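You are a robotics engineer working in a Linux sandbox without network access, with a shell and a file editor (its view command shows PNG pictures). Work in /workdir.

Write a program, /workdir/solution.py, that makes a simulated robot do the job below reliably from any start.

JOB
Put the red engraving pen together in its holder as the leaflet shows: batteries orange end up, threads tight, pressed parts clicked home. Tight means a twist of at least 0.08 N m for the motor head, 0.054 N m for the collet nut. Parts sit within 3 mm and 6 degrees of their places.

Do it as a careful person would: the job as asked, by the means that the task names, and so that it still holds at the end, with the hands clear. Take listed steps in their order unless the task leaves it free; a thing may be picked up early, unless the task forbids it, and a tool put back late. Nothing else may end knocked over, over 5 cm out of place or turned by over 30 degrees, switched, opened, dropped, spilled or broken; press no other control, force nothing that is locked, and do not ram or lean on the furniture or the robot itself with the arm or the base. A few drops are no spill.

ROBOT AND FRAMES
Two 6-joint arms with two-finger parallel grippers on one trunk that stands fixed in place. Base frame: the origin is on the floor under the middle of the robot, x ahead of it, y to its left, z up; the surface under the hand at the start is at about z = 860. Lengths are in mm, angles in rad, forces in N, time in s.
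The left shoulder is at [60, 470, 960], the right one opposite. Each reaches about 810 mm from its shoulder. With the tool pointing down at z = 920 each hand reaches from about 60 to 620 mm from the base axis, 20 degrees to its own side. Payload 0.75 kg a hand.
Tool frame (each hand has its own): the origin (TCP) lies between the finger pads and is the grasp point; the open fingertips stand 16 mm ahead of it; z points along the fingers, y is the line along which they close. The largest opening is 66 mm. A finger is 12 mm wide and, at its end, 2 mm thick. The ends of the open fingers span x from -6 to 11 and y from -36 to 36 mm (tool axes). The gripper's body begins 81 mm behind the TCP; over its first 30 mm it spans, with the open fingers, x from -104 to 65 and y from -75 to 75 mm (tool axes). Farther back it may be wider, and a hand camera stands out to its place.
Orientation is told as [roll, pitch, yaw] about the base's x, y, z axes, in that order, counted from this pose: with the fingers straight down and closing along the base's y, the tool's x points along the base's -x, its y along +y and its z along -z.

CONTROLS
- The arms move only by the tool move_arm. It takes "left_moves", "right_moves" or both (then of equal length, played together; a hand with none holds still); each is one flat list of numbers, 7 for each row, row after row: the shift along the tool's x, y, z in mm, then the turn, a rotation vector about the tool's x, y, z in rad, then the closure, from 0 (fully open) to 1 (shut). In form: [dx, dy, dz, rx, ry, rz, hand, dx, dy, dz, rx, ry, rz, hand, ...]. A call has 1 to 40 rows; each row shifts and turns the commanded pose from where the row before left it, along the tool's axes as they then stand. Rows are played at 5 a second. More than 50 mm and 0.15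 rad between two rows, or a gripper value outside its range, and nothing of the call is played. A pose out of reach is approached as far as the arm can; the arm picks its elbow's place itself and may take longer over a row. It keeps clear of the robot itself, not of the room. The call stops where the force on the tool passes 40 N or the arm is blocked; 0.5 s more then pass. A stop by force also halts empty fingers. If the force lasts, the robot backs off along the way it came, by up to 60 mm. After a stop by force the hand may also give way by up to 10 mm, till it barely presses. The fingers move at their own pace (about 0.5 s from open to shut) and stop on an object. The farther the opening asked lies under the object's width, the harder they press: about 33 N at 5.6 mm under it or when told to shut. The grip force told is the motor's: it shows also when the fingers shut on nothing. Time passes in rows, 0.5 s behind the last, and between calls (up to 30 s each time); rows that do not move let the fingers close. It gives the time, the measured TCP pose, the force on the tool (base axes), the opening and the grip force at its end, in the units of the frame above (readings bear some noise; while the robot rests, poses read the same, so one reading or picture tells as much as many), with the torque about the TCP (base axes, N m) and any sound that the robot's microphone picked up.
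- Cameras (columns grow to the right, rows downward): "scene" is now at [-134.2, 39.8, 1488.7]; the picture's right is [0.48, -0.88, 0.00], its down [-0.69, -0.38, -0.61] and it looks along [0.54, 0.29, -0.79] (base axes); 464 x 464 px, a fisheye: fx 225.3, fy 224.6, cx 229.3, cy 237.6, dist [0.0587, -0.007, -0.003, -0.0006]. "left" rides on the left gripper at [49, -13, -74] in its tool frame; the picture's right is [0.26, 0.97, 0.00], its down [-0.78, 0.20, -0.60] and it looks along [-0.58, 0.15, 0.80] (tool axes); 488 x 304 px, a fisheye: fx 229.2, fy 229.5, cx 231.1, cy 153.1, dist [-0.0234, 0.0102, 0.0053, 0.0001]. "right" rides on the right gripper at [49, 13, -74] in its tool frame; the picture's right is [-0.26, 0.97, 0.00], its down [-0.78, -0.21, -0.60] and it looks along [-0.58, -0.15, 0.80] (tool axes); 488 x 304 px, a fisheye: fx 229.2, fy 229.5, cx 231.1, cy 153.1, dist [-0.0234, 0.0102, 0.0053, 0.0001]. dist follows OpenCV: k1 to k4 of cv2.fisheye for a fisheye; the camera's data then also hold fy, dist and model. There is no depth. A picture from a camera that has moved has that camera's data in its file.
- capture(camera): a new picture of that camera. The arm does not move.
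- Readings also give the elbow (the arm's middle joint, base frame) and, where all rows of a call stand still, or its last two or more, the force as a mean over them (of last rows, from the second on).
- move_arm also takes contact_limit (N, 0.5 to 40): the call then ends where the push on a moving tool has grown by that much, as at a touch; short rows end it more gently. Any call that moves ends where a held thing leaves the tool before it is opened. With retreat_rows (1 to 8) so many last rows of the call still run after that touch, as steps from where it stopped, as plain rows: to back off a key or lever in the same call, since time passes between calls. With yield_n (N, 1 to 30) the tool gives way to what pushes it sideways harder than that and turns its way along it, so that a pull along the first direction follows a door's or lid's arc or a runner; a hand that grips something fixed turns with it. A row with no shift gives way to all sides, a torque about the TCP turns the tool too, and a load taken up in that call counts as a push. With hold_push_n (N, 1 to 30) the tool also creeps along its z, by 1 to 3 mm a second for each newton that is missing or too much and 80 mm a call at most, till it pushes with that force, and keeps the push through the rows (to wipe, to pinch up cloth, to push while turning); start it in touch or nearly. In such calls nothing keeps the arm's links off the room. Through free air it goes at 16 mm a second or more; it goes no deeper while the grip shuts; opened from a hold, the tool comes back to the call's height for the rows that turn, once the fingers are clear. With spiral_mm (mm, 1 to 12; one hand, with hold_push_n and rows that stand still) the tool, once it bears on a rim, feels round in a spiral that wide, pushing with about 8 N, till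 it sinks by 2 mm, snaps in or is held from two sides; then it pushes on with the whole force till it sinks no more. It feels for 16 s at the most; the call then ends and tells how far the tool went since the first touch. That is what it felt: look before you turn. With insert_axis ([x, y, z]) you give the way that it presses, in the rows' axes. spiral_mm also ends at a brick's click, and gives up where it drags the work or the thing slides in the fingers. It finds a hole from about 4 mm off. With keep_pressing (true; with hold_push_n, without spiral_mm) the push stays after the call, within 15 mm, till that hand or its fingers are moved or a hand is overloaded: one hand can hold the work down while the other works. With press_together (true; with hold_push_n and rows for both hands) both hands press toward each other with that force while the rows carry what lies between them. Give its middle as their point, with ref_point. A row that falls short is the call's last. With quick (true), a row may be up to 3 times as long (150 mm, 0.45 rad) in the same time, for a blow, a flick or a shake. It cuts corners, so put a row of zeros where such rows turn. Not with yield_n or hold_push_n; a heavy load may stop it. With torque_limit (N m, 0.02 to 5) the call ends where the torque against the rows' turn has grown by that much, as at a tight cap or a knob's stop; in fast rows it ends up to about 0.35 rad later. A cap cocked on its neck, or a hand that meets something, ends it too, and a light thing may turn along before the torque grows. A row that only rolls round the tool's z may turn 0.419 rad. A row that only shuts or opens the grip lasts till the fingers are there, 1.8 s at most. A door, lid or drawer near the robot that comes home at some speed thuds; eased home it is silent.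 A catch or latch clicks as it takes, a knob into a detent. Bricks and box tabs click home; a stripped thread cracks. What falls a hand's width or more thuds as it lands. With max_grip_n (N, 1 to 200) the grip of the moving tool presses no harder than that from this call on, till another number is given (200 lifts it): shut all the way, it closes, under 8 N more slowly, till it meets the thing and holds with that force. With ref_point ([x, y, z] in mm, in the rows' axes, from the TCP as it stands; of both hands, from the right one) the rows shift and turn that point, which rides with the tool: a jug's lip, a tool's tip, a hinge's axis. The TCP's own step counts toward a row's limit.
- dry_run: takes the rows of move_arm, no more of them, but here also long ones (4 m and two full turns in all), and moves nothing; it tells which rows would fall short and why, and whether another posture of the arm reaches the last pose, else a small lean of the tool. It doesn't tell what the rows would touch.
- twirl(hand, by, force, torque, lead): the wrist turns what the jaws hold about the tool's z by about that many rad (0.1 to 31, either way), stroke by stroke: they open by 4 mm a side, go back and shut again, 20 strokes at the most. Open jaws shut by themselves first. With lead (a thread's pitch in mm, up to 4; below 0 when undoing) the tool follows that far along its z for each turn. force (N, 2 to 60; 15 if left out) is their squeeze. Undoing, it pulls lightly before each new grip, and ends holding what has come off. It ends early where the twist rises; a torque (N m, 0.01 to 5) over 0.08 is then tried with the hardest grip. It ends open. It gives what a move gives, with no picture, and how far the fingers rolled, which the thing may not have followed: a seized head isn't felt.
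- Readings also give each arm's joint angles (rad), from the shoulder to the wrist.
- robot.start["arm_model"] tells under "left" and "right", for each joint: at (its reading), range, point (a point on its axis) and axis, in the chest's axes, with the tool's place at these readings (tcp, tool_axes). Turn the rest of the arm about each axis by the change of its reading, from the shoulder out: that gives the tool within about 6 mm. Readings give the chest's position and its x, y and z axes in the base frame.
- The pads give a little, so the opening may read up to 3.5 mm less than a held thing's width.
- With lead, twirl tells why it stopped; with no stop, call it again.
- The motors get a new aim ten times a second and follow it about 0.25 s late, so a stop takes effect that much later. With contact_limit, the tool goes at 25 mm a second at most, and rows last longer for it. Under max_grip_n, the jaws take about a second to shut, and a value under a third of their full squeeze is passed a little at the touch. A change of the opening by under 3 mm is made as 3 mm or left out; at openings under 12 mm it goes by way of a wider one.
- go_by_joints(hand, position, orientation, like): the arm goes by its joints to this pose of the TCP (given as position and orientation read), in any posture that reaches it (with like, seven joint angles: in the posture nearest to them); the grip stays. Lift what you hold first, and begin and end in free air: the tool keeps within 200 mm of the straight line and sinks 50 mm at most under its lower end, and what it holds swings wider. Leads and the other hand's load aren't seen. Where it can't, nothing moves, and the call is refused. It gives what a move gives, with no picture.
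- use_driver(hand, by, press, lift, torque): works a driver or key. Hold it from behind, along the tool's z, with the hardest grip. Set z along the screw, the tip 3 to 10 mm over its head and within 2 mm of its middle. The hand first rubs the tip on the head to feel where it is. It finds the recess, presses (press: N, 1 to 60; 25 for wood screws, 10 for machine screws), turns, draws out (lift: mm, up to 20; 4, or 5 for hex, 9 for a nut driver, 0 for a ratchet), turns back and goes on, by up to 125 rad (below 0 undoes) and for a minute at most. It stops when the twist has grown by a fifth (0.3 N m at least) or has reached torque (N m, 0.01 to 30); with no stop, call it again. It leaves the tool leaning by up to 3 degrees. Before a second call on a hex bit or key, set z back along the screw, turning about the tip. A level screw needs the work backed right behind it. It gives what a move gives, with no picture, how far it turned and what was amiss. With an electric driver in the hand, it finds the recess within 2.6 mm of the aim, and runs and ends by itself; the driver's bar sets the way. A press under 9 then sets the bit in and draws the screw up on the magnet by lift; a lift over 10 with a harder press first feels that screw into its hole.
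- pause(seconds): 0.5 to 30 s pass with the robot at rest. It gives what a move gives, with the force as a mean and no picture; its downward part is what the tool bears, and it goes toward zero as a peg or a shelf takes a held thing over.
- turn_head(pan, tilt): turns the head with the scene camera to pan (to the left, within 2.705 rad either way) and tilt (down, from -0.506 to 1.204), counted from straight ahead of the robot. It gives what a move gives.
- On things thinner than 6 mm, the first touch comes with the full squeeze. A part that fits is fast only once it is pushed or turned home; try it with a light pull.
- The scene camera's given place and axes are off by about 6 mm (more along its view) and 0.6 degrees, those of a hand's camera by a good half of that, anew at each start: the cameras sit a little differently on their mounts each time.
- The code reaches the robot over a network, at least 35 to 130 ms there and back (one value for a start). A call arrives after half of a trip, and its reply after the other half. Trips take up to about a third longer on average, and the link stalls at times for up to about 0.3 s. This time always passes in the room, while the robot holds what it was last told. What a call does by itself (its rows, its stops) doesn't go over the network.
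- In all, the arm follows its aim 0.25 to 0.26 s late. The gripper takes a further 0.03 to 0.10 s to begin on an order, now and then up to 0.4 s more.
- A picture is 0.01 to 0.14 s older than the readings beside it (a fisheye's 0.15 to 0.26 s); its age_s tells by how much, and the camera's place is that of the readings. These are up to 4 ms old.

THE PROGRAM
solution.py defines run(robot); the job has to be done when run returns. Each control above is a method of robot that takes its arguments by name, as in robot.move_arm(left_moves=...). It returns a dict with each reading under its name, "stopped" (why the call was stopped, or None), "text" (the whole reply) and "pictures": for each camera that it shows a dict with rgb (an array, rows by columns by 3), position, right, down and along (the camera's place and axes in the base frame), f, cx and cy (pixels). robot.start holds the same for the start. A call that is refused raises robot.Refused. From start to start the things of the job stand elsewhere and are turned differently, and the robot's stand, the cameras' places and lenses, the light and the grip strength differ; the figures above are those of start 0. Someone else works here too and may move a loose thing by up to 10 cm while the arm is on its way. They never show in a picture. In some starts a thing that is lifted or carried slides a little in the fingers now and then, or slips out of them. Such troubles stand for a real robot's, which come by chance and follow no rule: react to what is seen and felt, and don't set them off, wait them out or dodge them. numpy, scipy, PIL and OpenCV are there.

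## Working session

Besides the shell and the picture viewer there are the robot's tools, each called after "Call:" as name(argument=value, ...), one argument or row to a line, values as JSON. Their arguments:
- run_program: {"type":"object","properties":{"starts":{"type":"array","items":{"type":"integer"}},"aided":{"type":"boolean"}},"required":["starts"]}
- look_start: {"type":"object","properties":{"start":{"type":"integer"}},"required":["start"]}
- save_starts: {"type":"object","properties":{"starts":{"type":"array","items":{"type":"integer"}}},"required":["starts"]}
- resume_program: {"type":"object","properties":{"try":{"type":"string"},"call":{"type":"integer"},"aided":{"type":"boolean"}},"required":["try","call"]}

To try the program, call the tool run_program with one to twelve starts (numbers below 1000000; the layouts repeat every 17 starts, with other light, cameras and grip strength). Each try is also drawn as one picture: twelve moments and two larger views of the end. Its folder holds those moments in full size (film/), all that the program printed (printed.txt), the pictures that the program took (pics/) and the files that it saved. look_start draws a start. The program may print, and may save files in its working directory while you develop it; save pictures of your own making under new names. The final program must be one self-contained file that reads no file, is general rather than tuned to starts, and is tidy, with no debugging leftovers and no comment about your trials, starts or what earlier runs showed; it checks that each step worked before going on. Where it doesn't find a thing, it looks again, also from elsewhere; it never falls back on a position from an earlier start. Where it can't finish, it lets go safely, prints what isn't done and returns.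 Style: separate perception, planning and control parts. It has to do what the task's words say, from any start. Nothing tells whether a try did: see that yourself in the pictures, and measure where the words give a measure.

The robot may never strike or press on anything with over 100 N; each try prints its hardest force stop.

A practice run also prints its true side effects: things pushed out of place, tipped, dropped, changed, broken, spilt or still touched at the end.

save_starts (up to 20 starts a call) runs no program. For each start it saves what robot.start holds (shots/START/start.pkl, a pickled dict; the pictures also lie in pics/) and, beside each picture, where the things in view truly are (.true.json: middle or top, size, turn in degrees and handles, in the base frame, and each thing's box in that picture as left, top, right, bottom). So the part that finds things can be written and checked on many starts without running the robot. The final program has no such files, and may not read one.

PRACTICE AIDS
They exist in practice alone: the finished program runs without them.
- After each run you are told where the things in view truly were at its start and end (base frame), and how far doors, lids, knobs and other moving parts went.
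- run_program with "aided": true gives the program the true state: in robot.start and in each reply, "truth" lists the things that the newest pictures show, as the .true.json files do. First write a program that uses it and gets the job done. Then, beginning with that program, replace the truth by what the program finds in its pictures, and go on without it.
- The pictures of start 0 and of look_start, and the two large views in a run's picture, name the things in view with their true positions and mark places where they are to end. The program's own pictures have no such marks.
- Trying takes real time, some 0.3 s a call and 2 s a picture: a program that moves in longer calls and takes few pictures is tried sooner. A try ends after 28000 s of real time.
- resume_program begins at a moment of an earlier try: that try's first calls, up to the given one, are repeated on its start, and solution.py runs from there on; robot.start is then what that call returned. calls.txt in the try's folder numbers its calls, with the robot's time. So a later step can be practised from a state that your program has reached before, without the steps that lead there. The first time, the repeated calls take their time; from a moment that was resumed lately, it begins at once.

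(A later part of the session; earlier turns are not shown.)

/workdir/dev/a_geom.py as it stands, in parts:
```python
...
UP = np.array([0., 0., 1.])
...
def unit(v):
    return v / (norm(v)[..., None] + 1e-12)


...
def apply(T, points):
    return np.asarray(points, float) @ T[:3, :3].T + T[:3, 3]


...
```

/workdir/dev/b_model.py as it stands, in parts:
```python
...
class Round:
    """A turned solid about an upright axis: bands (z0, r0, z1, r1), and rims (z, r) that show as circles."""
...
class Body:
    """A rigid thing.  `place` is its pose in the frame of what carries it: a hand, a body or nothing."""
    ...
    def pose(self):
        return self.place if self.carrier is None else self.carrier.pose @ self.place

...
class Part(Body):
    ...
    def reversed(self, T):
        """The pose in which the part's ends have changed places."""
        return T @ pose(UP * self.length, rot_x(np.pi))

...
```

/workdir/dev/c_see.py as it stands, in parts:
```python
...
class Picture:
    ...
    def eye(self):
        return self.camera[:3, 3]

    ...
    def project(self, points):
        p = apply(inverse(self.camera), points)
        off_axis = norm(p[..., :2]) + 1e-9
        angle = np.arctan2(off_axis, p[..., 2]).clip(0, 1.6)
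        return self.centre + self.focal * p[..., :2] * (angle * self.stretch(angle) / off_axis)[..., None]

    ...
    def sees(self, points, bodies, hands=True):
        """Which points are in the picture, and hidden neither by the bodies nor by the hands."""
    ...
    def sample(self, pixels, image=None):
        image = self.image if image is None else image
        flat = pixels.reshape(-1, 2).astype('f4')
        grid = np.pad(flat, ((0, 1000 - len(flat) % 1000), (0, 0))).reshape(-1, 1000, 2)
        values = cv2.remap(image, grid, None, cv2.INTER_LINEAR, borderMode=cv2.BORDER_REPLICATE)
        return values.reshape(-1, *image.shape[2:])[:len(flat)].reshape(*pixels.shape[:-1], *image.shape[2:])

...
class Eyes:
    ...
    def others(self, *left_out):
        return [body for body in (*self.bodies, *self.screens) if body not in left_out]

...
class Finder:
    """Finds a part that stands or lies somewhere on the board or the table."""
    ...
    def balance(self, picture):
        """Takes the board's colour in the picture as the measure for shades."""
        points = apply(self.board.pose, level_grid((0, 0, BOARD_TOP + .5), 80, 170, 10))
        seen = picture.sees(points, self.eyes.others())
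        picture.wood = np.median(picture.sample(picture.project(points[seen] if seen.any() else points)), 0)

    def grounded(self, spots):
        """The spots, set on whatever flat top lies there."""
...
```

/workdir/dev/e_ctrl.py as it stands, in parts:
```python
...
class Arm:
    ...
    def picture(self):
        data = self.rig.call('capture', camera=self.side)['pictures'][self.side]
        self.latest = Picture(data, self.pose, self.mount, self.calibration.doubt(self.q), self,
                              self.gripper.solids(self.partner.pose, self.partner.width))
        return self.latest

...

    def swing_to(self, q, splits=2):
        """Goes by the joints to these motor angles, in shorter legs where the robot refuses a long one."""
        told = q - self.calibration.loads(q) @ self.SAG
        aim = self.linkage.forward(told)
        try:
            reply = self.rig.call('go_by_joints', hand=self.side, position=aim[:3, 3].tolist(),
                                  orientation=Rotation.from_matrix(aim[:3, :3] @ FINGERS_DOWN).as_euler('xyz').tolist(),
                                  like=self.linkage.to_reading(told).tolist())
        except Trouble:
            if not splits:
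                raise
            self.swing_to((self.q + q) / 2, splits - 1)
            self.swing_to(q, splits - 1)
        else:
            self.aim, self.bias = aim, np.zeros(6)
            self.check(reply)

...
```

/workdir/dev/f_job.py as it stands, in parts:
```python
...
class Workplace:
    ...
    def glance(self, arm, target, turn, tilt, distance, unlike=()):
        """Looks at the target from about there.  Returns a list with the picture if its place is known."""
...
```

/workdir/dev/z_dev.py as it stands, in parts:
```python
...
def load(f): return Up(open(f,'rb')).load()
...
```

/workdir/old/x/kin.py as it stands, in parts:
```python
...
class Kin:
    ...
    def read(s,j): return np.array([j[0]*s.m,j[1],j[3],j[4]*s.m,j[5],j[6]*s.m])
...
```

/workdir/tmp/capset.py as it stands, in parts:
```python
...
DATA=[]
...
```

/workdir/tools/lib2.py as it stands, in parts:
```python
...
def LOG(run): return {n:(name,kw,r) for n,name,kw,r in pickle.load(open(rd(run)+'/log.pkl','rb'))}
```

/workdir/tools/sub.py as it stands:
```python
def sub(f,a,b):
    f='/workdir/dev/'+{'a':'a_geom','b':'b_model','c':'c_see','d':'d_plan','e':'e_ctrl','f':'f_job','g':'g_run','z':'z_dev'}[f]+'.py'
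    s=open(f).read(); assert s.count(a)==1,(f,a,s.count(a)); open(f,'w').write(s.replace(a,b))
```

```bash
cd /workdir; for s in 73 61 60 62; do echo "--- $s"; ./ps 54_$s 130 | grep -v grasp; done
```

```text
--- 73
0-0 find_furniture [444.8 -108.9] [456.2 -559.6] cpu4
23-23 find sleeve 0.32 edge 0.36 rel[22.7 -175. 23. ] t0 h155 cpu9
29-29 find sleeve 0.48 edge 0.55 rel[23.5 -175.5 22.6] t1 h149
29-29 find cap 0.27 edge 0.20 rel[-64.9 -132.6 19. ] t90 h180 cpu11
33-33 find cap 0.23 edge 0.21 rel[-63. -133. 18.6] t91 h-2
38-38 orient 0.70 0.34 0.09 0.97 h-3 t91
== STEP 0 barrel call 38 t=82 real 113
== STEP 1 first battery call 85 t=140 real 165
== STEP 2 second battery call 129 t=205 real 227
== STEP 3 motor head call 166 t=249 real 266
== STEP 4 sleeve call 307 t=501 real 491
== STEP 5 nose ring call 354 t=564 real 560
 ![392 move_arm] heard: snap
== STEP 6 burr call 399 t=619 real 624
 ![440 move_arm] heard: snap
== STEP 7 collet nut call 447 t=689 real 687
== STEP 8 cap call 609 t=969 real 943
 REFUSED 625 go_by_joints it found no way there
 ![655 move_arm] heard: snap
END calls 664 t=1048 real 1009
--- 61
0-0 find_furniture [331.1 34.9] [330.7 -407.4] cpu5
24-24 find sleeve 0.30 edge 0.37 rel[117.4 -140.1 12.9] t90 h180 cpu10
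29-29 find sleeve 0.38 edge 0.52 rel[118.8 -140.8 11.7] t89 h178
29-29 find cap 0.13 edge 0.17 rel[12.3 -165. 19. ] t90 h-36 cpu14
33-33 find cap 0.21 edge 0.18 rel[10.2 -163.5 18.8] t91 h147
40-40 orient 0.21 0.04 0.98 -0.24 h146 t91
== STEP 0 barrel call 40 t=93 real 127
40-45 take_stock STOCK missed ['burr'] faint ['burr']
== STEP 1 first battery call 92 t=162 real 188
92-97 take_stock STOCK missed ['cap'] faint ['cap', 'burr']
== STEP 2 second battery call 139 t=223 real 246
== STEP 3 motor head call 187 t=287 real 300
== STEP 4 sleeve call 330 t=543 real 534
 REFUSED 348 go_by_joints it found no way there
== STEP 5 nose ring call 381 t=622 real 612
 ![437 move_arm] heard: snap
== STEP 6 burr call 444 t=703 real 703
 ![490 move_arm] heard: snap
== STEP 7 collet nut call 501 t=784 real 784
== STEP 8 cap call 655 t=1050 real 1028
 REFUSED 670 go_by_joints it found no way there
 ![713 move_arm] heard: snap
END calls 723 t=1135 real 1108
--- 60
0-0 find_furniture [397.4 -61.1] [387.9 -516.9] cpu5
24-24 find sleeve 0.28 edge 0.29 rel[-30.2 -199.2 12.9] t90 h-96 cpu10
28-28 find sleeve 0.52 edge 0.60 rel[-29.6 -199.8 12.3] t89 h-92
28-28 find cap 0.20 edge 0.15 rel[-80.4 -146.6 19. ] t90 h180 cpu10
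33-33 find cap 0.21 edge 0.18 rel[-79.6 -147.2 18.4] t88 h177
40-40 orient 1.00 -0.00 1.00 1.00 h-6 t90
== STEP 0 barrel call 40 t=83 real 122
== STEP 1 first battery call 86 t=140 real 169
== STEP 2 second battery call 132 t=201 real 222
== STEP 3 motor head call 173 t=253 real 268
== STEP 4 sleeve call 305 t=480 real 471
 REFUSED 321 go_by_joints it found no way there
 REFUSED 322 go_by_joints it found no way there
 REFUSED 323 go_by_joints it found no way there
 TROUBLE 322 travel go_by_joints was refused: it found no way there
== STEP 5 nose ring call 350 t=540 real 540
 ![391 move_arm] heard: snap
== STEP 6 burr call 398 t=602 real 604
 ![432 move_arm] heard: snap
== STEP 7 collet nut call 443 t=658 real 661
== STEP 8 cap call 589 t=900 real 897
 REFUSED 603 go_by_joints it found no way there
 ![630 move_arm] heard: snap
END calls 640 t=967 real 955
--- 62
0-0 find_furniture [448.9 87.2] [451.4 -365. ] cpu4
24-24 find sleeve 0.37 edge 0.34 rel[-0.6 -130. 23. ] t0 h-21 cpu8
29-29 find sleeve 0.52 edge 0.61 rel[-0.3 -130.4 23. ] t1 h-149
29-29 find cap 0.15 edge 0.21 rel[119.3 -158. 10. ] t90 h156 cpu17
34-34 find cap 0.21 edge 0.23 rel[118.6 -157.6 9.8] t91 h150
39-39 orient 0.24 -0.33 0.42 -0.01 h-31 t88
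== STEP 0 barrel call 39 t=89 real 126
== STEP 1 first battery call 83 t=142 real 172
== STEP 2 second battery call 132 t=203 real 229
== STEP 3 motor head call 172 t=250 real 271
== STEP 4 sleeve call 307 t=486 real 483
 TROUBLE 327 watch the sleeve has shifted in the fingers
== STEP 5 nose ring call 357 t=548 real 558
 ![402 move_arm] heard: snap
== STEP 6 burr call 409 t=616 real 634
 ![473 move_arm] heard: snap
== STEP 7 collet nut call 484 t=717 real 731
== STEP 8 cap call 657 t=1004 real 997
 TROUBLE 673 seating the cap is held so that it cannot be put on
 REFUSED 675 go_by_joints it found no way there
 REFUSED 708 go_by_joints it found no way there
 TROUBLE 726 put_on the cap is held with its shut end down
 ![790 move_arm] heard: snap
END calls 803 t=1216 real 1194
```

```bash
cd /workdir && ./pr 54_60 170 | sed -n '/STEP 4/,/STEP 5/p'; ./pr 54_62 170 | sed -n '/STEP 4/,/STEP 5/p;/STEP 8/,$p'
```

```text
== STEP 4 sleeve call 305 t=480 real 471
305-305 grasp right t16 h-92f part-tilt 75
309-311 look sleeve 0.61 r:0.50/0.61[0.7 1.5 -0.2] mv0.5/1.4
312-313 align [0.4 0.2 0.3]
313-315 sink [0.4 0.7 0.2]
315-317 set_width width 19.3
317-319 look sleeve 0.38 r:0.36/0.38[0.4 -0.1 -0.2] mv0.5/0.4
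320-320 seating t75 h33
 REFUSED 321 go_by_joints it found no way there; nothing moved
 REFUSED 322 go_by_joints it found no way there; nothing moved
 REFUSED 323 go_by_joints it found no way there; nothing moved
 TROUBLE 322 travel go_by_joints was refused: it found no way there; nothing moved
322-322 seating t75 h33
324-327 look sleeve 0.49 l:0.46/0.43[0.8 0.7 1.2] r:0.52/0.53[-1.9 0.5 -0.9] mv0.2/1.2 rel[2.4 0.7 87.4] lean1.1
328-331 look sleeve 0.43 l:0.49/0.52[-0. -0.2 0.1] r:0.47/0.37[0.1 -0.6 -0.4] mv0.2/0.3 rel[-1.1 -0. 49.9] lean0.3
331-334 align [0.3 -0.1 -0. ]
334-337 sink [0.6 0.8 2.4]
337-343 sink [-0.4 0.6 -0.5]
347-350 look sleeve 0.49 l:0.47/0.46[0. -0.1 0.1] r:0.54/0.50[-0.1 -0.5 -0.1] mv0.6/0.4 rel[-0.2 0.2 15.5] lean0.4
== STEP 5 nose ring call 350 t=540 real 540
== STEP 4 sleeve call 307 t=486 real 483
307-307 grasp left t45 h-30 part-tilt 45
311-313 look sleeve 0.62 l:0.36/0.62[-0.1 -0. -0.7] mv1.0/0.4
314-315 align [-0.3 -0.5 -0. ]
315-316 sink [-0.4 -0.4 -0.3]
316-318 set_width width 24.1
318-320 look sleeve 0.45 l:0.38/0.45[-0.4 -0.1 -0.2] mv0.2/0.1
321-321 seating t45 h-51
324-327 look sleeve 0.56 l:0.41/0.49[0.2 0.4 1.1] r:0.44/0.62[0.9 0.1 1.1] mv6.9/0.6 rel[2.5 -0.3 82.1] lean0.5
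 TROUBLE 327 watch the sleeve has shifted in the fingers
328-328 seating t45 h-42
331-334 look sleeve 0.56 l:0.43/0.48[-0.3 0.8 0.6] r:0.50/0.63[0.7 0.7 -0.1] mv0.4/0.6 rel[1.7 -0.5 87.9] lean0.6
335-338 look sleeve 0.47 l:0.41/0.35[0.3 -0.8 -0.6] r:0.52/0.62[-0.1 0.2 0.1] mv0.6/0.1 rel[-0.8 -0.8 51.6] lean0.2
338-339 align [-0.2 0.1 -1.1]
339-342 sink [0.6 0.1 -0.2]
342-350 sink [0.2 -1. -0.1]
354-357 look sleeve 0.63 l:0.49/0.66[0.2 0. -0. ] r:0.53/0.58[0. -0.1 0. ] mv0.2/0.1 rel[-0.1 0.2 16. ] lean0.1
== STEP 5 nose ring call 357 t=548 real 558
== STEP 8 cap call 657 t=1004 real 997
 TROUBLE 657 grasp no hand can take the cap where it is
657-657 grasp right t48 h-21 part-tilt 135
662-664 look cap 0.28 r:0.28/0.28[-1. 1.6 -1. ] mv1.0/0.8
665-665 align [0.1 0.6 -0.1]
665-669 sink [-0.2 -0. -0.9]
669-670 set_width width 18.0
670-672 look cap 0.28 r:0.28/0.28[0.2 0.2 0.1] mv2.7/2.6
 TROUBLE 673 seating the cap is held so that it cannot be put on
 REFUSED 675 go_by_joints it found no way there; nothing moved
677-679 look cap 0.24 r:0.40/0.24[-2.1 5.2 0.9] mv0.5/2.0
680-684 sink [-0.4 -1.1 -4. ]
688-688 grasp left t32 h-61f part-tilt 55
693-695 look cap 0.16 l:0.31/0.16[-0. 0.3 0.8] mv3.1/4.6
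696-700 align [-1.1 -0.3 0.7]
700-702 sink [-0.4 -0.2 -0.1]
702-703 set_width width 18.0
703-705 look cap 0.26 l:0.36/0.26[0.3 0.2 -0.2] mv1.5/3.0
706-706 seating t52 h-52
 REFUSED 708 go_by_joints it found no way there; nothing moved
710-713 look cap 0.19 l:0.24/0.23[-0.6 0.6 0.8] r:0.37/0.14[0.3 0.4 -0.3] mv2.4/3.1 rel[-0.6 0.5 117. ] lean3.5
714-717 look cap 0.19 l:0.27/0.24[-0.4 0.6 -0.5] r:0.37/0.12[0.1 0.1 0.3] mv0.5/0.2 rel[0.9 -0.8 98.2] lean0.7
717-720 align [-0.4 -0.7 -0.7]
720-723 sink [-0.4 0.8 -6.1]
723-726 look cap 0.19 l:0.27/0.24[0.4 0.4 -0.2] r:0.36/0.13[0.1 0.1 0.4] mv0.8/0.8 rel[-0.4 -0.1 95.1] lean0.3
 TROUBLE 726 put_on the cap is held with its shut end down
729-731 look cap 0.21 l:0.35/0.21[-0.7 0.2 0. ] mv2.1/3.3
732-738 sink [1.2 0.4 -4.1]
742-742 grasp left t38 h59f part-tilt 55
747-749 look cap 0.14 l:0.35/0.14[0.3 0. -1.2] mv1.2/3.3
750-753 align [-0.2 -0.4 -0.3]
753-755 sink [-0.3 -0.5 1.8]
755-756 set_width width 18.0
756-758 look cap 0.19 l:0.37/0.19[0.1 0.1 -0.1] mv4.2/3.9
759-759 seating t51 h-44
762-765 look cap 0.21 l:0.28/0.28[-0.5 0.3 -0.7] r:0.36/0.12[0.2 0.7 1. ] mv0.9/1.7 rel[-2.4 -0.8 126.8] lean1.2
766-769 look cap 0.20 l:0.28/0.28[0.7 0.3 1.2] r:0.36/0.09[-0.2 0.1 0. ] mv0.8/1.5 rel[1.7 -0.2 101. ] lean1.5
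769-772 align [0. -0.2 0.9]
772-776 sink [-0.7 -0. 0.7]
 ![790 move_arm] heard: snap
776-794 sink [-0.3 -0.5 -1.3]
798-801 look cap 0.21 l:0.22/0.24[-1.2 0.2 -0.2] r:0.35/0.17[0.5 -0. 0. ] mv0.6/0.4 rel[0. -0.2 53.3] lean0.4
END calls 803 t=1216 real 1194
 
```

```bash
cd /workdir && cat tools/capv.py; ls runs/054_start62/v00[2-4]*; python tools/capv.py 54_62 31,34,36,39,664,672,695,705,713,726 
```

```text
"""capv.py RUN CALLS : raw crops about the cap"""
exec(open('/workdir/tools/lib2.py').read())
def capcrop(p,cap,size=300,span=1.9):
    u=p.project(cap.middle); d=norm(p.eye-cap.middle); half=229/d*46*span/2; sc=size/2/half
    M=np.float32([[sc,0,size/2-u[0]*sc],[0,sc,size/2-u[1]*sc]]); im=cv2.warpAffine(np.ascontiguousarray(p.rgb[:,:,::-1]),M,(size,size),flags=cv2.INTER_CUBIC)
    t=(p.project(cap.point(58))-u)*sc+size/2; cv2.circle(im,tuple(int(x) for x in t),3,(255,0,255),-1)
    return np.ascontiguousarray(im[::-1,::-1])
if __name__=='__main__':
    ims=[]
    for c in sys.argv[2].split(','):
        E,P,B=V(sys.argv[1],int(c))
        for p in P: im=capcrop(p,B['cap']); cv2.putText(im,c,(4,14),0,.5,(0,255,255)); ims.append(im)
    grid(ims,6)
runs/054_start62/v0022_glance.pkl
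runs/054_start62/v0024_glance.pkl
runs/054_start62/v0026_glance.pkl
runs/054_start62/v0029_glance.pkl
runs/054_start62/v0032_glance.pkl
runs/054_start62/v0034_glance.pkl
runs/054_start62/v0036_glance.pkl
runs/054_start62/v0039_glance.pkl
runs/054_start62/v0044_barr.pkl
runs/054_start62/v0049_barr.pklTraceback (most recent call last):
  File "/workdir/tools/capv.py", line 11, in <module>
    E,P,B=V(sys.argv[1],int(c))
          ~^^^^^^^^^^^^^^^^^^^^
  File "<string>", line 27, in V
IndexError: list index out of range
```

View /workdir/tmp/a.png

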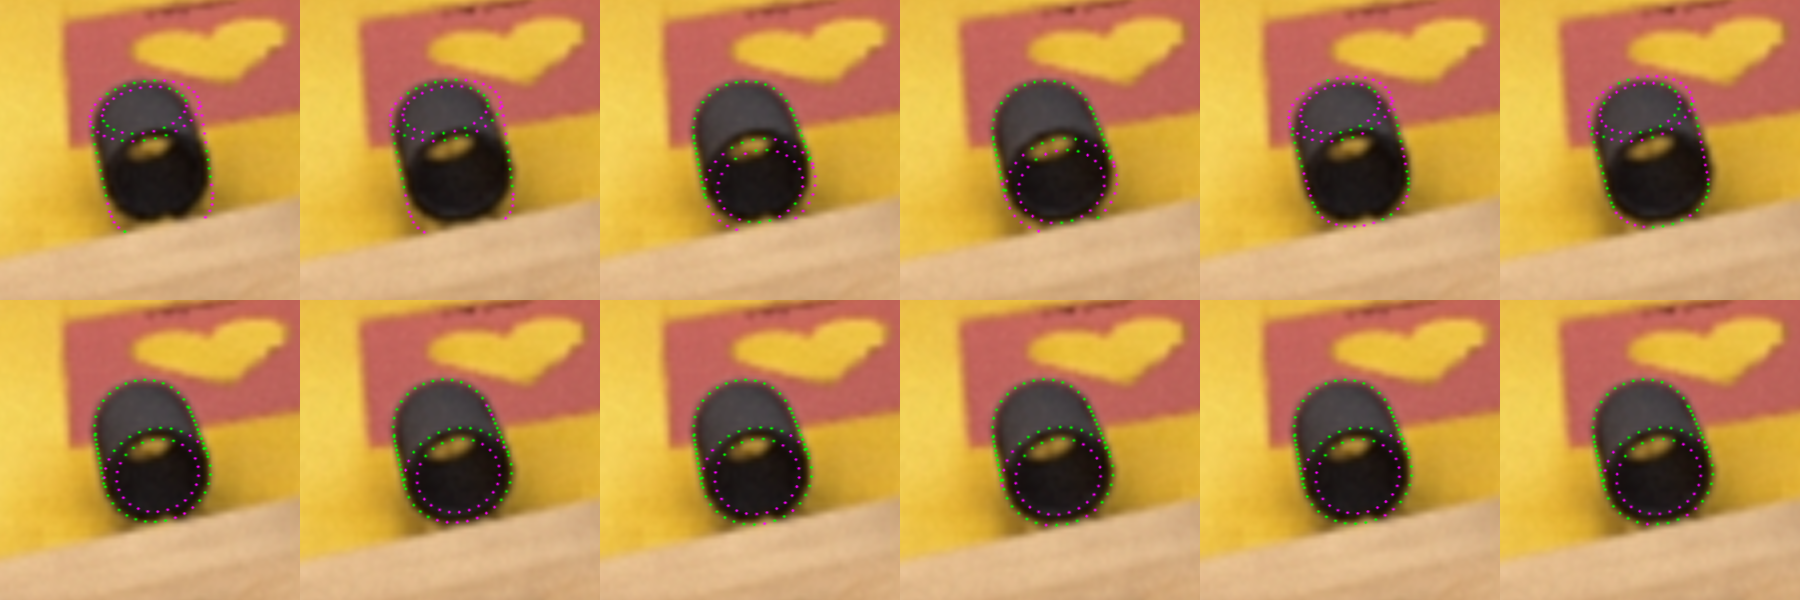

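```bash
cd /workdir && python tools/capv.py 54_62 32,34,36,39,664,672,679,695,705,726,749 
```

```text
(no output)
```

View /workdir/tmp/a.png

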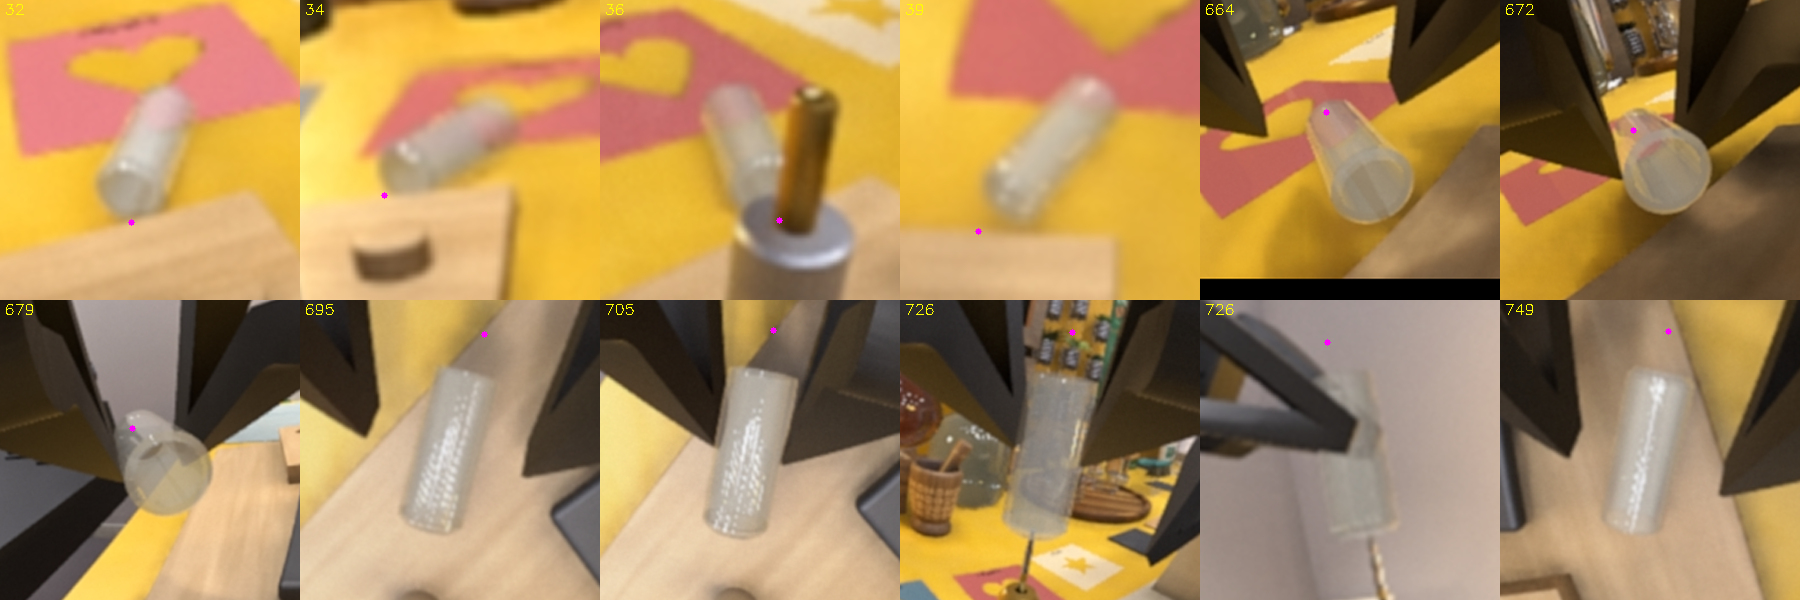

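```bash
cd /workdir; cat tmp/capset.py; cat tmp/t20.py
```

```text
exec(open('/workdir/tools/capv.py').read().split("if __name__")[0])
import copy
DATA=[]
for s in (61,62,63,64,65,66,67,71,72,73,74,75):
    J,seen,more,t=load(f'runs/053_start{s}/close.pkl'); cap=J.place.things['cap']
    if s in (65,66): cap.place=cap.reversed(cap.place)
    pics=[x for n,x in seen if n=='cap']
    DATA.append((str(s),J.place.eyes,cap,[revive(p) for p in pics[-1]+more]))
for run,calls,ck,flip in (('52_59',(30,32),0,1),('52_52',(32,34),0,0),('52_53',(31,33),0,0),('52_60',(30,33),0,0)):
    J,_=load(rd(run)+'/ck_0.pkl'); cap=J.place.things['cap']
    if flip: cap.place=cap.reversed(cap.place)
    DATA.append((run,J.place.eyes,cap,[V(run,c)[1][0] for c in calls]))
for run,call,flip in (('52_59',765,1),('52_59',813,0),('52_59',835,1),('52_59',912,0),('52_52',648,0),('52_53',681,0),('50_51',645,0)):
    E,P,B=V(run,call); cap=B['cap']
    if flip: cap.place=cap.reversed(cap.place)
    DATA.append((f'{run}@{call}',E,cap,P))
exec(open('/workdir/tmp/capset.py').read())
for name,E,cap,P in DATA:
    p=P[0]; sight=unit(cap.middle-p.eye); axis=cap.pose[:3,2]*np.sign(sight@cap.pose[:3,2]); aside=unit(np.cross(axis,sight))
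    print(name.ljust(10),'%.1f'%(np.cross(aside,axis)@sight),' '.join('%5.2f'%Finder.upright(p,cap) for p in P))
```

```bash
cd /workdir && cat >> tmp/capset.py <<'E'
for run,flip in (('54_73',0),('54_61',0),('54_60',0),('54_62',1)):
    J,n=load(rd(run)+'/ck_0.pkl'); cap=J.place.things['cap']
    if flip: cap.place=cap.reversed(cap.place)
    calls=sorted(int(f.split('/')[-1][1:5]) for f in glob.glob(rd(run)+'/v*glance.pkl')); calls=[c for c in calls if c<=n][-4:]
    DATA.append((run,J.place.eyes,cap,[V(run,c)[1][0] for c in calls]))
E
cat > tmp/t32.py <<'E'
exec(open('/workdir/tmp/capset.py').read())
np.set_printoptions(precision=2)
def behind(F,p,pts):
    ray=pts-p.eye; hit=pts
    z=F.grounded(pts)[:,2]
    hit=p.eye+ray*((z-p.eye[2])/ray[:,2])[:,None]
    z=F.grounded(hit)[:,2]
    return p.eye+ray*((z-p.eye[2])/ray[:,2])[:,None]
def ground(F,P,cap,pts):
    solid=Body('s',[Round([(-1.5,11.5,47.8,11.5)],[])],cap.pose); tot=0;cnt=0
    for p in P:
        ok=p.sees(pts+UP*.5,F.eyes.others(cap)+[solid]); tot=tot+ok[:,None]*p.sample(p.project(pts))/p.wood; cnt=cnt+ok
    return tot/np.maximum(cnt,1e-9)[:,None],cnt>0
a=np.arange(12)*np.pi/6; disc=np.vstack([np.c_[r*np.cos(a),r*np.sin(a),0*a] for r in (2,4.5)])
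for name,E,cap,P in DATA:
    if '@' in name: continue
    F=Finder(E,E.bodies[0]); out=''
    for p in P: F.balance(p)
    for p in P:
        s=unit(cap.middle-p.eye)@cap.pose[:3,2]; out+=' |s%5.2f'%s
        for z in (0.5,23,45.5):
            pts=apply(cap.pose,disc+UP*z); g,ok=ground(F,P,cap,behind(F,p,pts)); c=p.sample(p.project(pts))/p.wood
            ok&=p.sees(pts,E.others(cap))
            ch=lambda c:(c*p.wood)@[1,0,-1]
            out+=' %3.0f/%3.0f'%(np.median(ch(c)[ok]),np.median(ch(g)[ok])) if ok.sum()>3 else ' %3.0f/  -'%np.median(ch(c))
    print(name.ljust(6),out)
E
OMP_NUM_THREADS=1 python tmp/t32.py
```

```text
61      |s-0.68  43/ 84  19/  -  34/  - |s-0.39  38/ 73  21/ 73  50/ 80 |s-0.65  46/147  21/  -  31/  - |s-0.40  39/ 82  23/ 82  56/ 90 |s-0.25  30/ 72  17/ 72  53/ 77
62      |s 0.82  32/  -  17/  -  37/  - |s 0.82  32/  -  19/  -  39/  - |s 0.82  34/  -  20/  -  40/  - |s 0.82  32/  -  18/  -  37/  - |s 0.82  33/  -  18/  -  39/  -
63      |s-0.52  57/156   7/  -  36/  - |s 0.14  40/ 54   4/ 56  19/ 54 |s-0.63  57/153   7/  -  32/  - |s-0.15  28/ 71   0/  -  27/ 63 |s 0.31  10/  -   1/  -  26/112
64      |s 0.56  46/119   7/ 65  12/ 75 |s 0.78  16/  -  14/  -  17/ 73 |s 0.22  62/143  19/ 69  32/ 70 |s 0.76  21/  -   6/  -  13/ 73 |s 0.68  23/  -  10/  -  16/ 76
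65      |s 0.18  56/ 87  -7/ 68   5/ 48 |s 0.79   3/  -  -7/  -  -6/ 32 |s-0.22  22/ 99  -9/  -  24/  - |s 0.44  16/100 -11/  -  -5/ 43 |s 0.67  18/107  -9/  -  -6/ 37
66      |s 0.28 105/173   4/155  13/145 |s 0.77  36/  -  15/  -  26/142 |s-0.04  74/162   8/163  41/138 |s 0.54  37/  -   4/  -  17/160 |s 0.66  33/  -   7/  -  18/165
67      |s 0.08  28/ 73   7/ 70  36/ 65 |s 0.63  12/  -   3/  -  12/ 66 |s-0.29  28/ 76   4/  -  51/  - |s 0.34  18/  -   2/  -  10/ 59 |s 0.63  23/  -   8/  -  13/ 57
71      |s 0.09  63/ 97  26/  -  64/ 87 |s-0.52  34/ 85  19/  -  45/  - |s 0.49  27/  -  20/  -  46/ 76 |s-0.11  48/ 96  16/  -  50/ 78 |s-0.57  38/ 96  24/  -  49/  -
72      |s 0.54  16/  -  13/  -  26/146 |s-0.28   7/ 91  15/  - 100/  - |s 0.64  21/  -  18/  -  30/148 |s 0.30  26/  -  18/  -  30/153 |s-0.37   7/ 66  15/  -  85/  -
73      |s 0.68  17/  -   8/  -  17/ 69 |s 0.45  23/ 53   8/ 50  14/ 63 |s 0.48  29/ 56  14/ 57  19/ 67 |s 0.66  17/  -   5/  -  14/ 64 |s 0.09   8/ 58   8/ 53  35/ 60
74      |s-0.07  43/149  24/  -  78/155 |s-0.71  76/146  35/  -  52/  - |s 0.28  67/  -  27/  -  48/150 |s-0.35  35/144  25/  -  90/  - |s-0.59  74/143  35/  -  52/  -
75      |s-0.19  37/164  15/  -  97/177 |s-0.65  70/155  28/  -  46/  - |s 0.17  67/  -  16/  -  55/177 |s-0.46  46/159  16/  -  64/  - |s-0.65  70/154  29/  -  46/  -
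52_59   |s 0.59  26/  -  -2/  -   3/ 64 |s-0.03  69/140   7/126   4/  -
52_52   |s-0.02  29/158   7/  -  59/149 |s-0.64  63/171  20/  -  48/  -
52_53   |s 0.08  44/  -   1/  -  60/156 |s-0.58  61/141   4/  -  40/  -
52_60   |s 0.78  18/  -  13/  -  19/ 63 |s 0.18  60/112  12/ 55  24/ 61
54_73   |s 0.65  18/  -   8/  -  16/ 69 |s 0.43  23/ 59   8/ 57  15/ 64 |s 0.78  28/ 73  14/ 63  21/ 78 |s 0.87  25/  -  17/  -  21/ 72
54_61   |s-0.65  48/146  20/  -  35/  - |s-0.35  37/ 72  20/ 72  49/ 76 |s-0.85  86/194  37/  -  46/  - |s-0.63  43/161  22/  -  30/  -
54_60   |s 0.79  16/  -  13/  -  23/ 70 |s 0.16  52/132   9/ 53  23/ 60 |s 0.71  34/ 66  19/ 66  20/ 64 |s 0.93  35/  -  28/ 57  30/ 72
54_62   |s-0.80  38/103  22/156  32/  - |s-0.72  58/121  32/130  61/212 |s-0.83  49/ 94  38/143  42/110 |s-0.51  57/105  38/  -  47/  -
```

```bash
cd /workdir && sed -i 's/if s in (65,66)/if s in (62,65,66)/' tmp/capset.py && cat > tmp/t33.py <<'E'
exec(open('/workdir/tmp/t32.py').read().split('for name,E,cap,P in DATA')[0])
def ratios(F,P,picture,part):
    sight = unit(part.middle - picture.eye)
    sign = np.sign(sight @ part.pose[:3, 2])
    axis = part.pose[:3, 2] * sign
    end, aside = part.middle + axis * (part.length / 2 - .7), unit(np.cross(axis, sight))
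    slant, angles = unit(end - picture.eye) @ axis, np.arange(16) * np.pi / 8
    if slant<.5: return
    ring = np.outer(np.cos(angles), aside) + np.outer(np.sin(angles), np.cross(axis, aside))
    disc = np.vstack([ring * 2, ring * 4.5])
    oval, tube, gr = (picture.sample(picture.project(points)) for points in (
        end + disc, end + .7 * disc - axis * min(22, 7 + 8 * np.tan(np.arcsin(slant))), end + 2 * axis + 14 * ring[:9]))
    g2,ok=ground(F,P,part,behind(F,picture,end+disc)); g2=(g2*picture.wood)[ok] if ok.sum()>3 else gr
    out=[]
    o,t=np.median(oval,0),np.median(tube,0)
    for g in (gr,g2):
        w=np.array([1,0,-1]); out.append(np.median((o-t)@w/((g-t)@w).clip(20)))
        c=lambda v:v-v.mean(-1,keepdims=True); d=c(g-t); out.append(np.median(d@c(o-t)/(d*d).sum(1).clip(200)))
    return sign,slant,*out
rows=[]
for name,E,cap,P in DATA:
    F=Finder(E,E.bodies[0])
    for p in P: F.balance(p)
    R=[r for r in (ratios(F,P,p,cap) for p in P) if r]; rows+=R
    if R: R=np.array(R); print(name.ljust(10),'shut' if R[0,0]>0 else 'OPEN',*[R[:,k] for k in (2,5)],'' if len(set(R[:,0]))==1 else R[:,0])
R=np.array(rows)
for k in range(2,6): print(k,np.quantile(R[R[:,0]>0,k],[0,.5,.9,1]),np.quantile(R[R[:,0]<0,k],[0,.1,.5,1]))
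E
OMP_NUM_THREADS=1 python tmp/t33.py
```

```text
61         OPEN [0.15 0.16] [0.32 0.17] 
62         OPEN [0.17 0.18 0.17 0.17 0.17] [0.17 0.17 0.16 0.17 0.16] 
63         OPEN [0.3 0.3] [0.29 0.31] 
64         shut [0.1  0.05 0.1  0.05] [0.09 0.04 0.11 0.04] 
65         shut [0.03 0.21 0.09] [0.02 0.12 0.04] 
66         shut [0.11 0.1  0.07] [0.1  0.09 0.07] 
67         shut [0.12 0.07] [0.14 0.1 ] 
71         OPEN [0.28 0.18 0.3 ] [0.26 0.45 0.27] [-1.  1. -1.]
72         shut [0.12 0.09] [0.12 0.09] 
73         shut [0.11 0.14 0.08 0.13] [0.12 0.14 0.1  0.13] 
74         OPEN [0.41 0.36] [0.36 0.35] 
75         OPEN [0.31 0.22 0.3 ] [0.32 0.19 0.31] 
52_59      shut [0.12] [0.13] 
52_52      OPEN [0.29] [0.27] 
52_53      OPEN [0.36] [0.39] 
52_60      shut [0.02] [0.02] 
52_53@681  shut [0.07] [0.07] 
50_51@645  shut [0.14] [0.14] 
54_73      shut [0.13 0.16 0.16 0.09] [0.13 0.16 0.15 0.09] 
54_61      OPEN [0.18 0.29 0.14] [0.2  0.3  0.13] 
54_60      shut [ 0.02  0.04 -0.1 ] [ 0.02  0.04 -0.1 ] 
54_62      OPEN [0.16 0.25 0.15 0.23] [0.28 0.27 0.25 0.28] 
2 [-0.1   0.1   0.16  0.21] [0.14 0.15 0.23 0.41]
3 [-0.1   0.1   0.15  0.21] [0.13 0.15 0.26 0.38]
4 [-0.1   0.1   0.14  0.45] [0.14 0.17 0.26 0.4 ]
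5 [-0.1   0.1   0.14  0.45] [0.13 0.17 0.27 0.39]
```

```bash
cd /workdir && PYTHONPATH=tools python - <<'E'
from sub import sub
sub('c',"shut = ((.2 - oval / ground.clip(1)) / .1)","shut = ((.15 - oval / ground.clip(1)) / .1)")
E
cat > tmp/t34.py <<'E'
exec(open('/workdir/tools/lib2.py').read())
np.set_printoptions(precision=2)
L=LOG('54_60')
for n in range(319,326):
    name,kw,r=L[n]; print(n,name,{k:(np.array(v) if k!='right_moves' and k!='left_moves' else len(v)) for k,v in kw.items() if k!='hand'},kw.get('hand'),'->',r.get('right_joint angles'),r.get('right_position'))
E
python tmp/t34.py; grep -n -A3 -E '^ *(32[0-4])[ .:]' runs/054_start60/calls.txt | head -30
```

```text
319 capture {'camera': array('right', dtype='<U5')} None -> None None
320 move_arm {'right_moves': 77} None -> [0.763, 0.199, 0.0, 1.782, -0.215, 1.307, -0.801] [352.7, -247.2, 929.2]
321 go_by_joints {'position': array([ 338.11,  -39.04, 1032.51]), 'orientation': array([-0.36, -0.85,  1.69]), 'like': array([ 0.9 ,  0.07,  0.  ,  1.84,  0.64,  0.44, -1.1 ])} right -> [0.894, 0.096, 0.0, 1.838, 0.623, 0.452, -1.096] [340.4, -39.5, 1016.2]
322 go_by_joints {'position': array([ 365.25,  -25.82, 1104.94]), 'orientation': array([-0.52, -1.2 ,  1.52]), 'like': array([ 0.96,  0.01,  0.  ,  1.87,  1.05,  0.01, -1.25])} right -> [0.96, 0.042, 0.0, 1.871, 0.913, 0.026, -1.11] [367.4, -23.7, 1086.6]
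323 go_by_joints {'position': array([ 390.13,  -71.91, 1095.78]), 'orientation': array([-0.09, -1.36,  0.7 ]), 'like': array([ 1.04, -0.  ,  0.  ,  1.99,  1.17, -0.46, -1.05])} right -> [1.033, 0.028, 0.0, 1.99, 1.183, -0.449, -1.066] [392.7, -69.2, 1080.6]
324 go_by_joints {'position': array([ 354.13,   22.93, 1020.87]), 'orientation': array([-0.11, -0.83, -0.96]), 'like': array([ 0.94,  0.15,  0.  ,  1.73,  0.3 ,  0.45, -0.28])} left -> [1.033, 0.026, 0.0, 1.991, 1.187, -0.45, -1.068] [392.2, -69.7, 1080.7]
325 pause {'seconds': array(0.5)} None -> [1.033, 0.024, 0.0, 1.991, 1.187, -0.45, -1.068] [392.2, -69.7, 1080.6]
320:320 502.1 s move_arm
321:321 504.4 s go_by_joints
322:322 505.7 s go_by_joints
323:323 507.2 s go_by_joints
324:324 509.5 s go_by_joints
325-325 510.5 s pause
326-326 510.6 s capture
327-327 510.6 s capture
```

```bash
cd /workdir && sed -i 's/def swing_to(self, q, splits=2)/def swing_to(self, q, splits=3)/' dev/e_ctrl.py && ./mk dev; cat runs/05*/printed.txt | grep '!\[' | sed 's/.*\] //' | sed 's/[0-9.]\+/N/g' | sort | uniq -c | sort -rn | head
```

```text
    163 stops so far: N, the hardest at N N
     22 heard: snap
     13 the left wrist leant on something, up to N N | stops so far: N, the hardest at N N
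      1 stops so far: N, the hardest at N N | stopped (right hand): the force on the tool passed its limit at N N (the readings are from after the stop); the commanded pose is now the measured one
      1 stopped (right hand): the held thing left the tool; the commanded pose is now the measured one
      1 heard: thud
```

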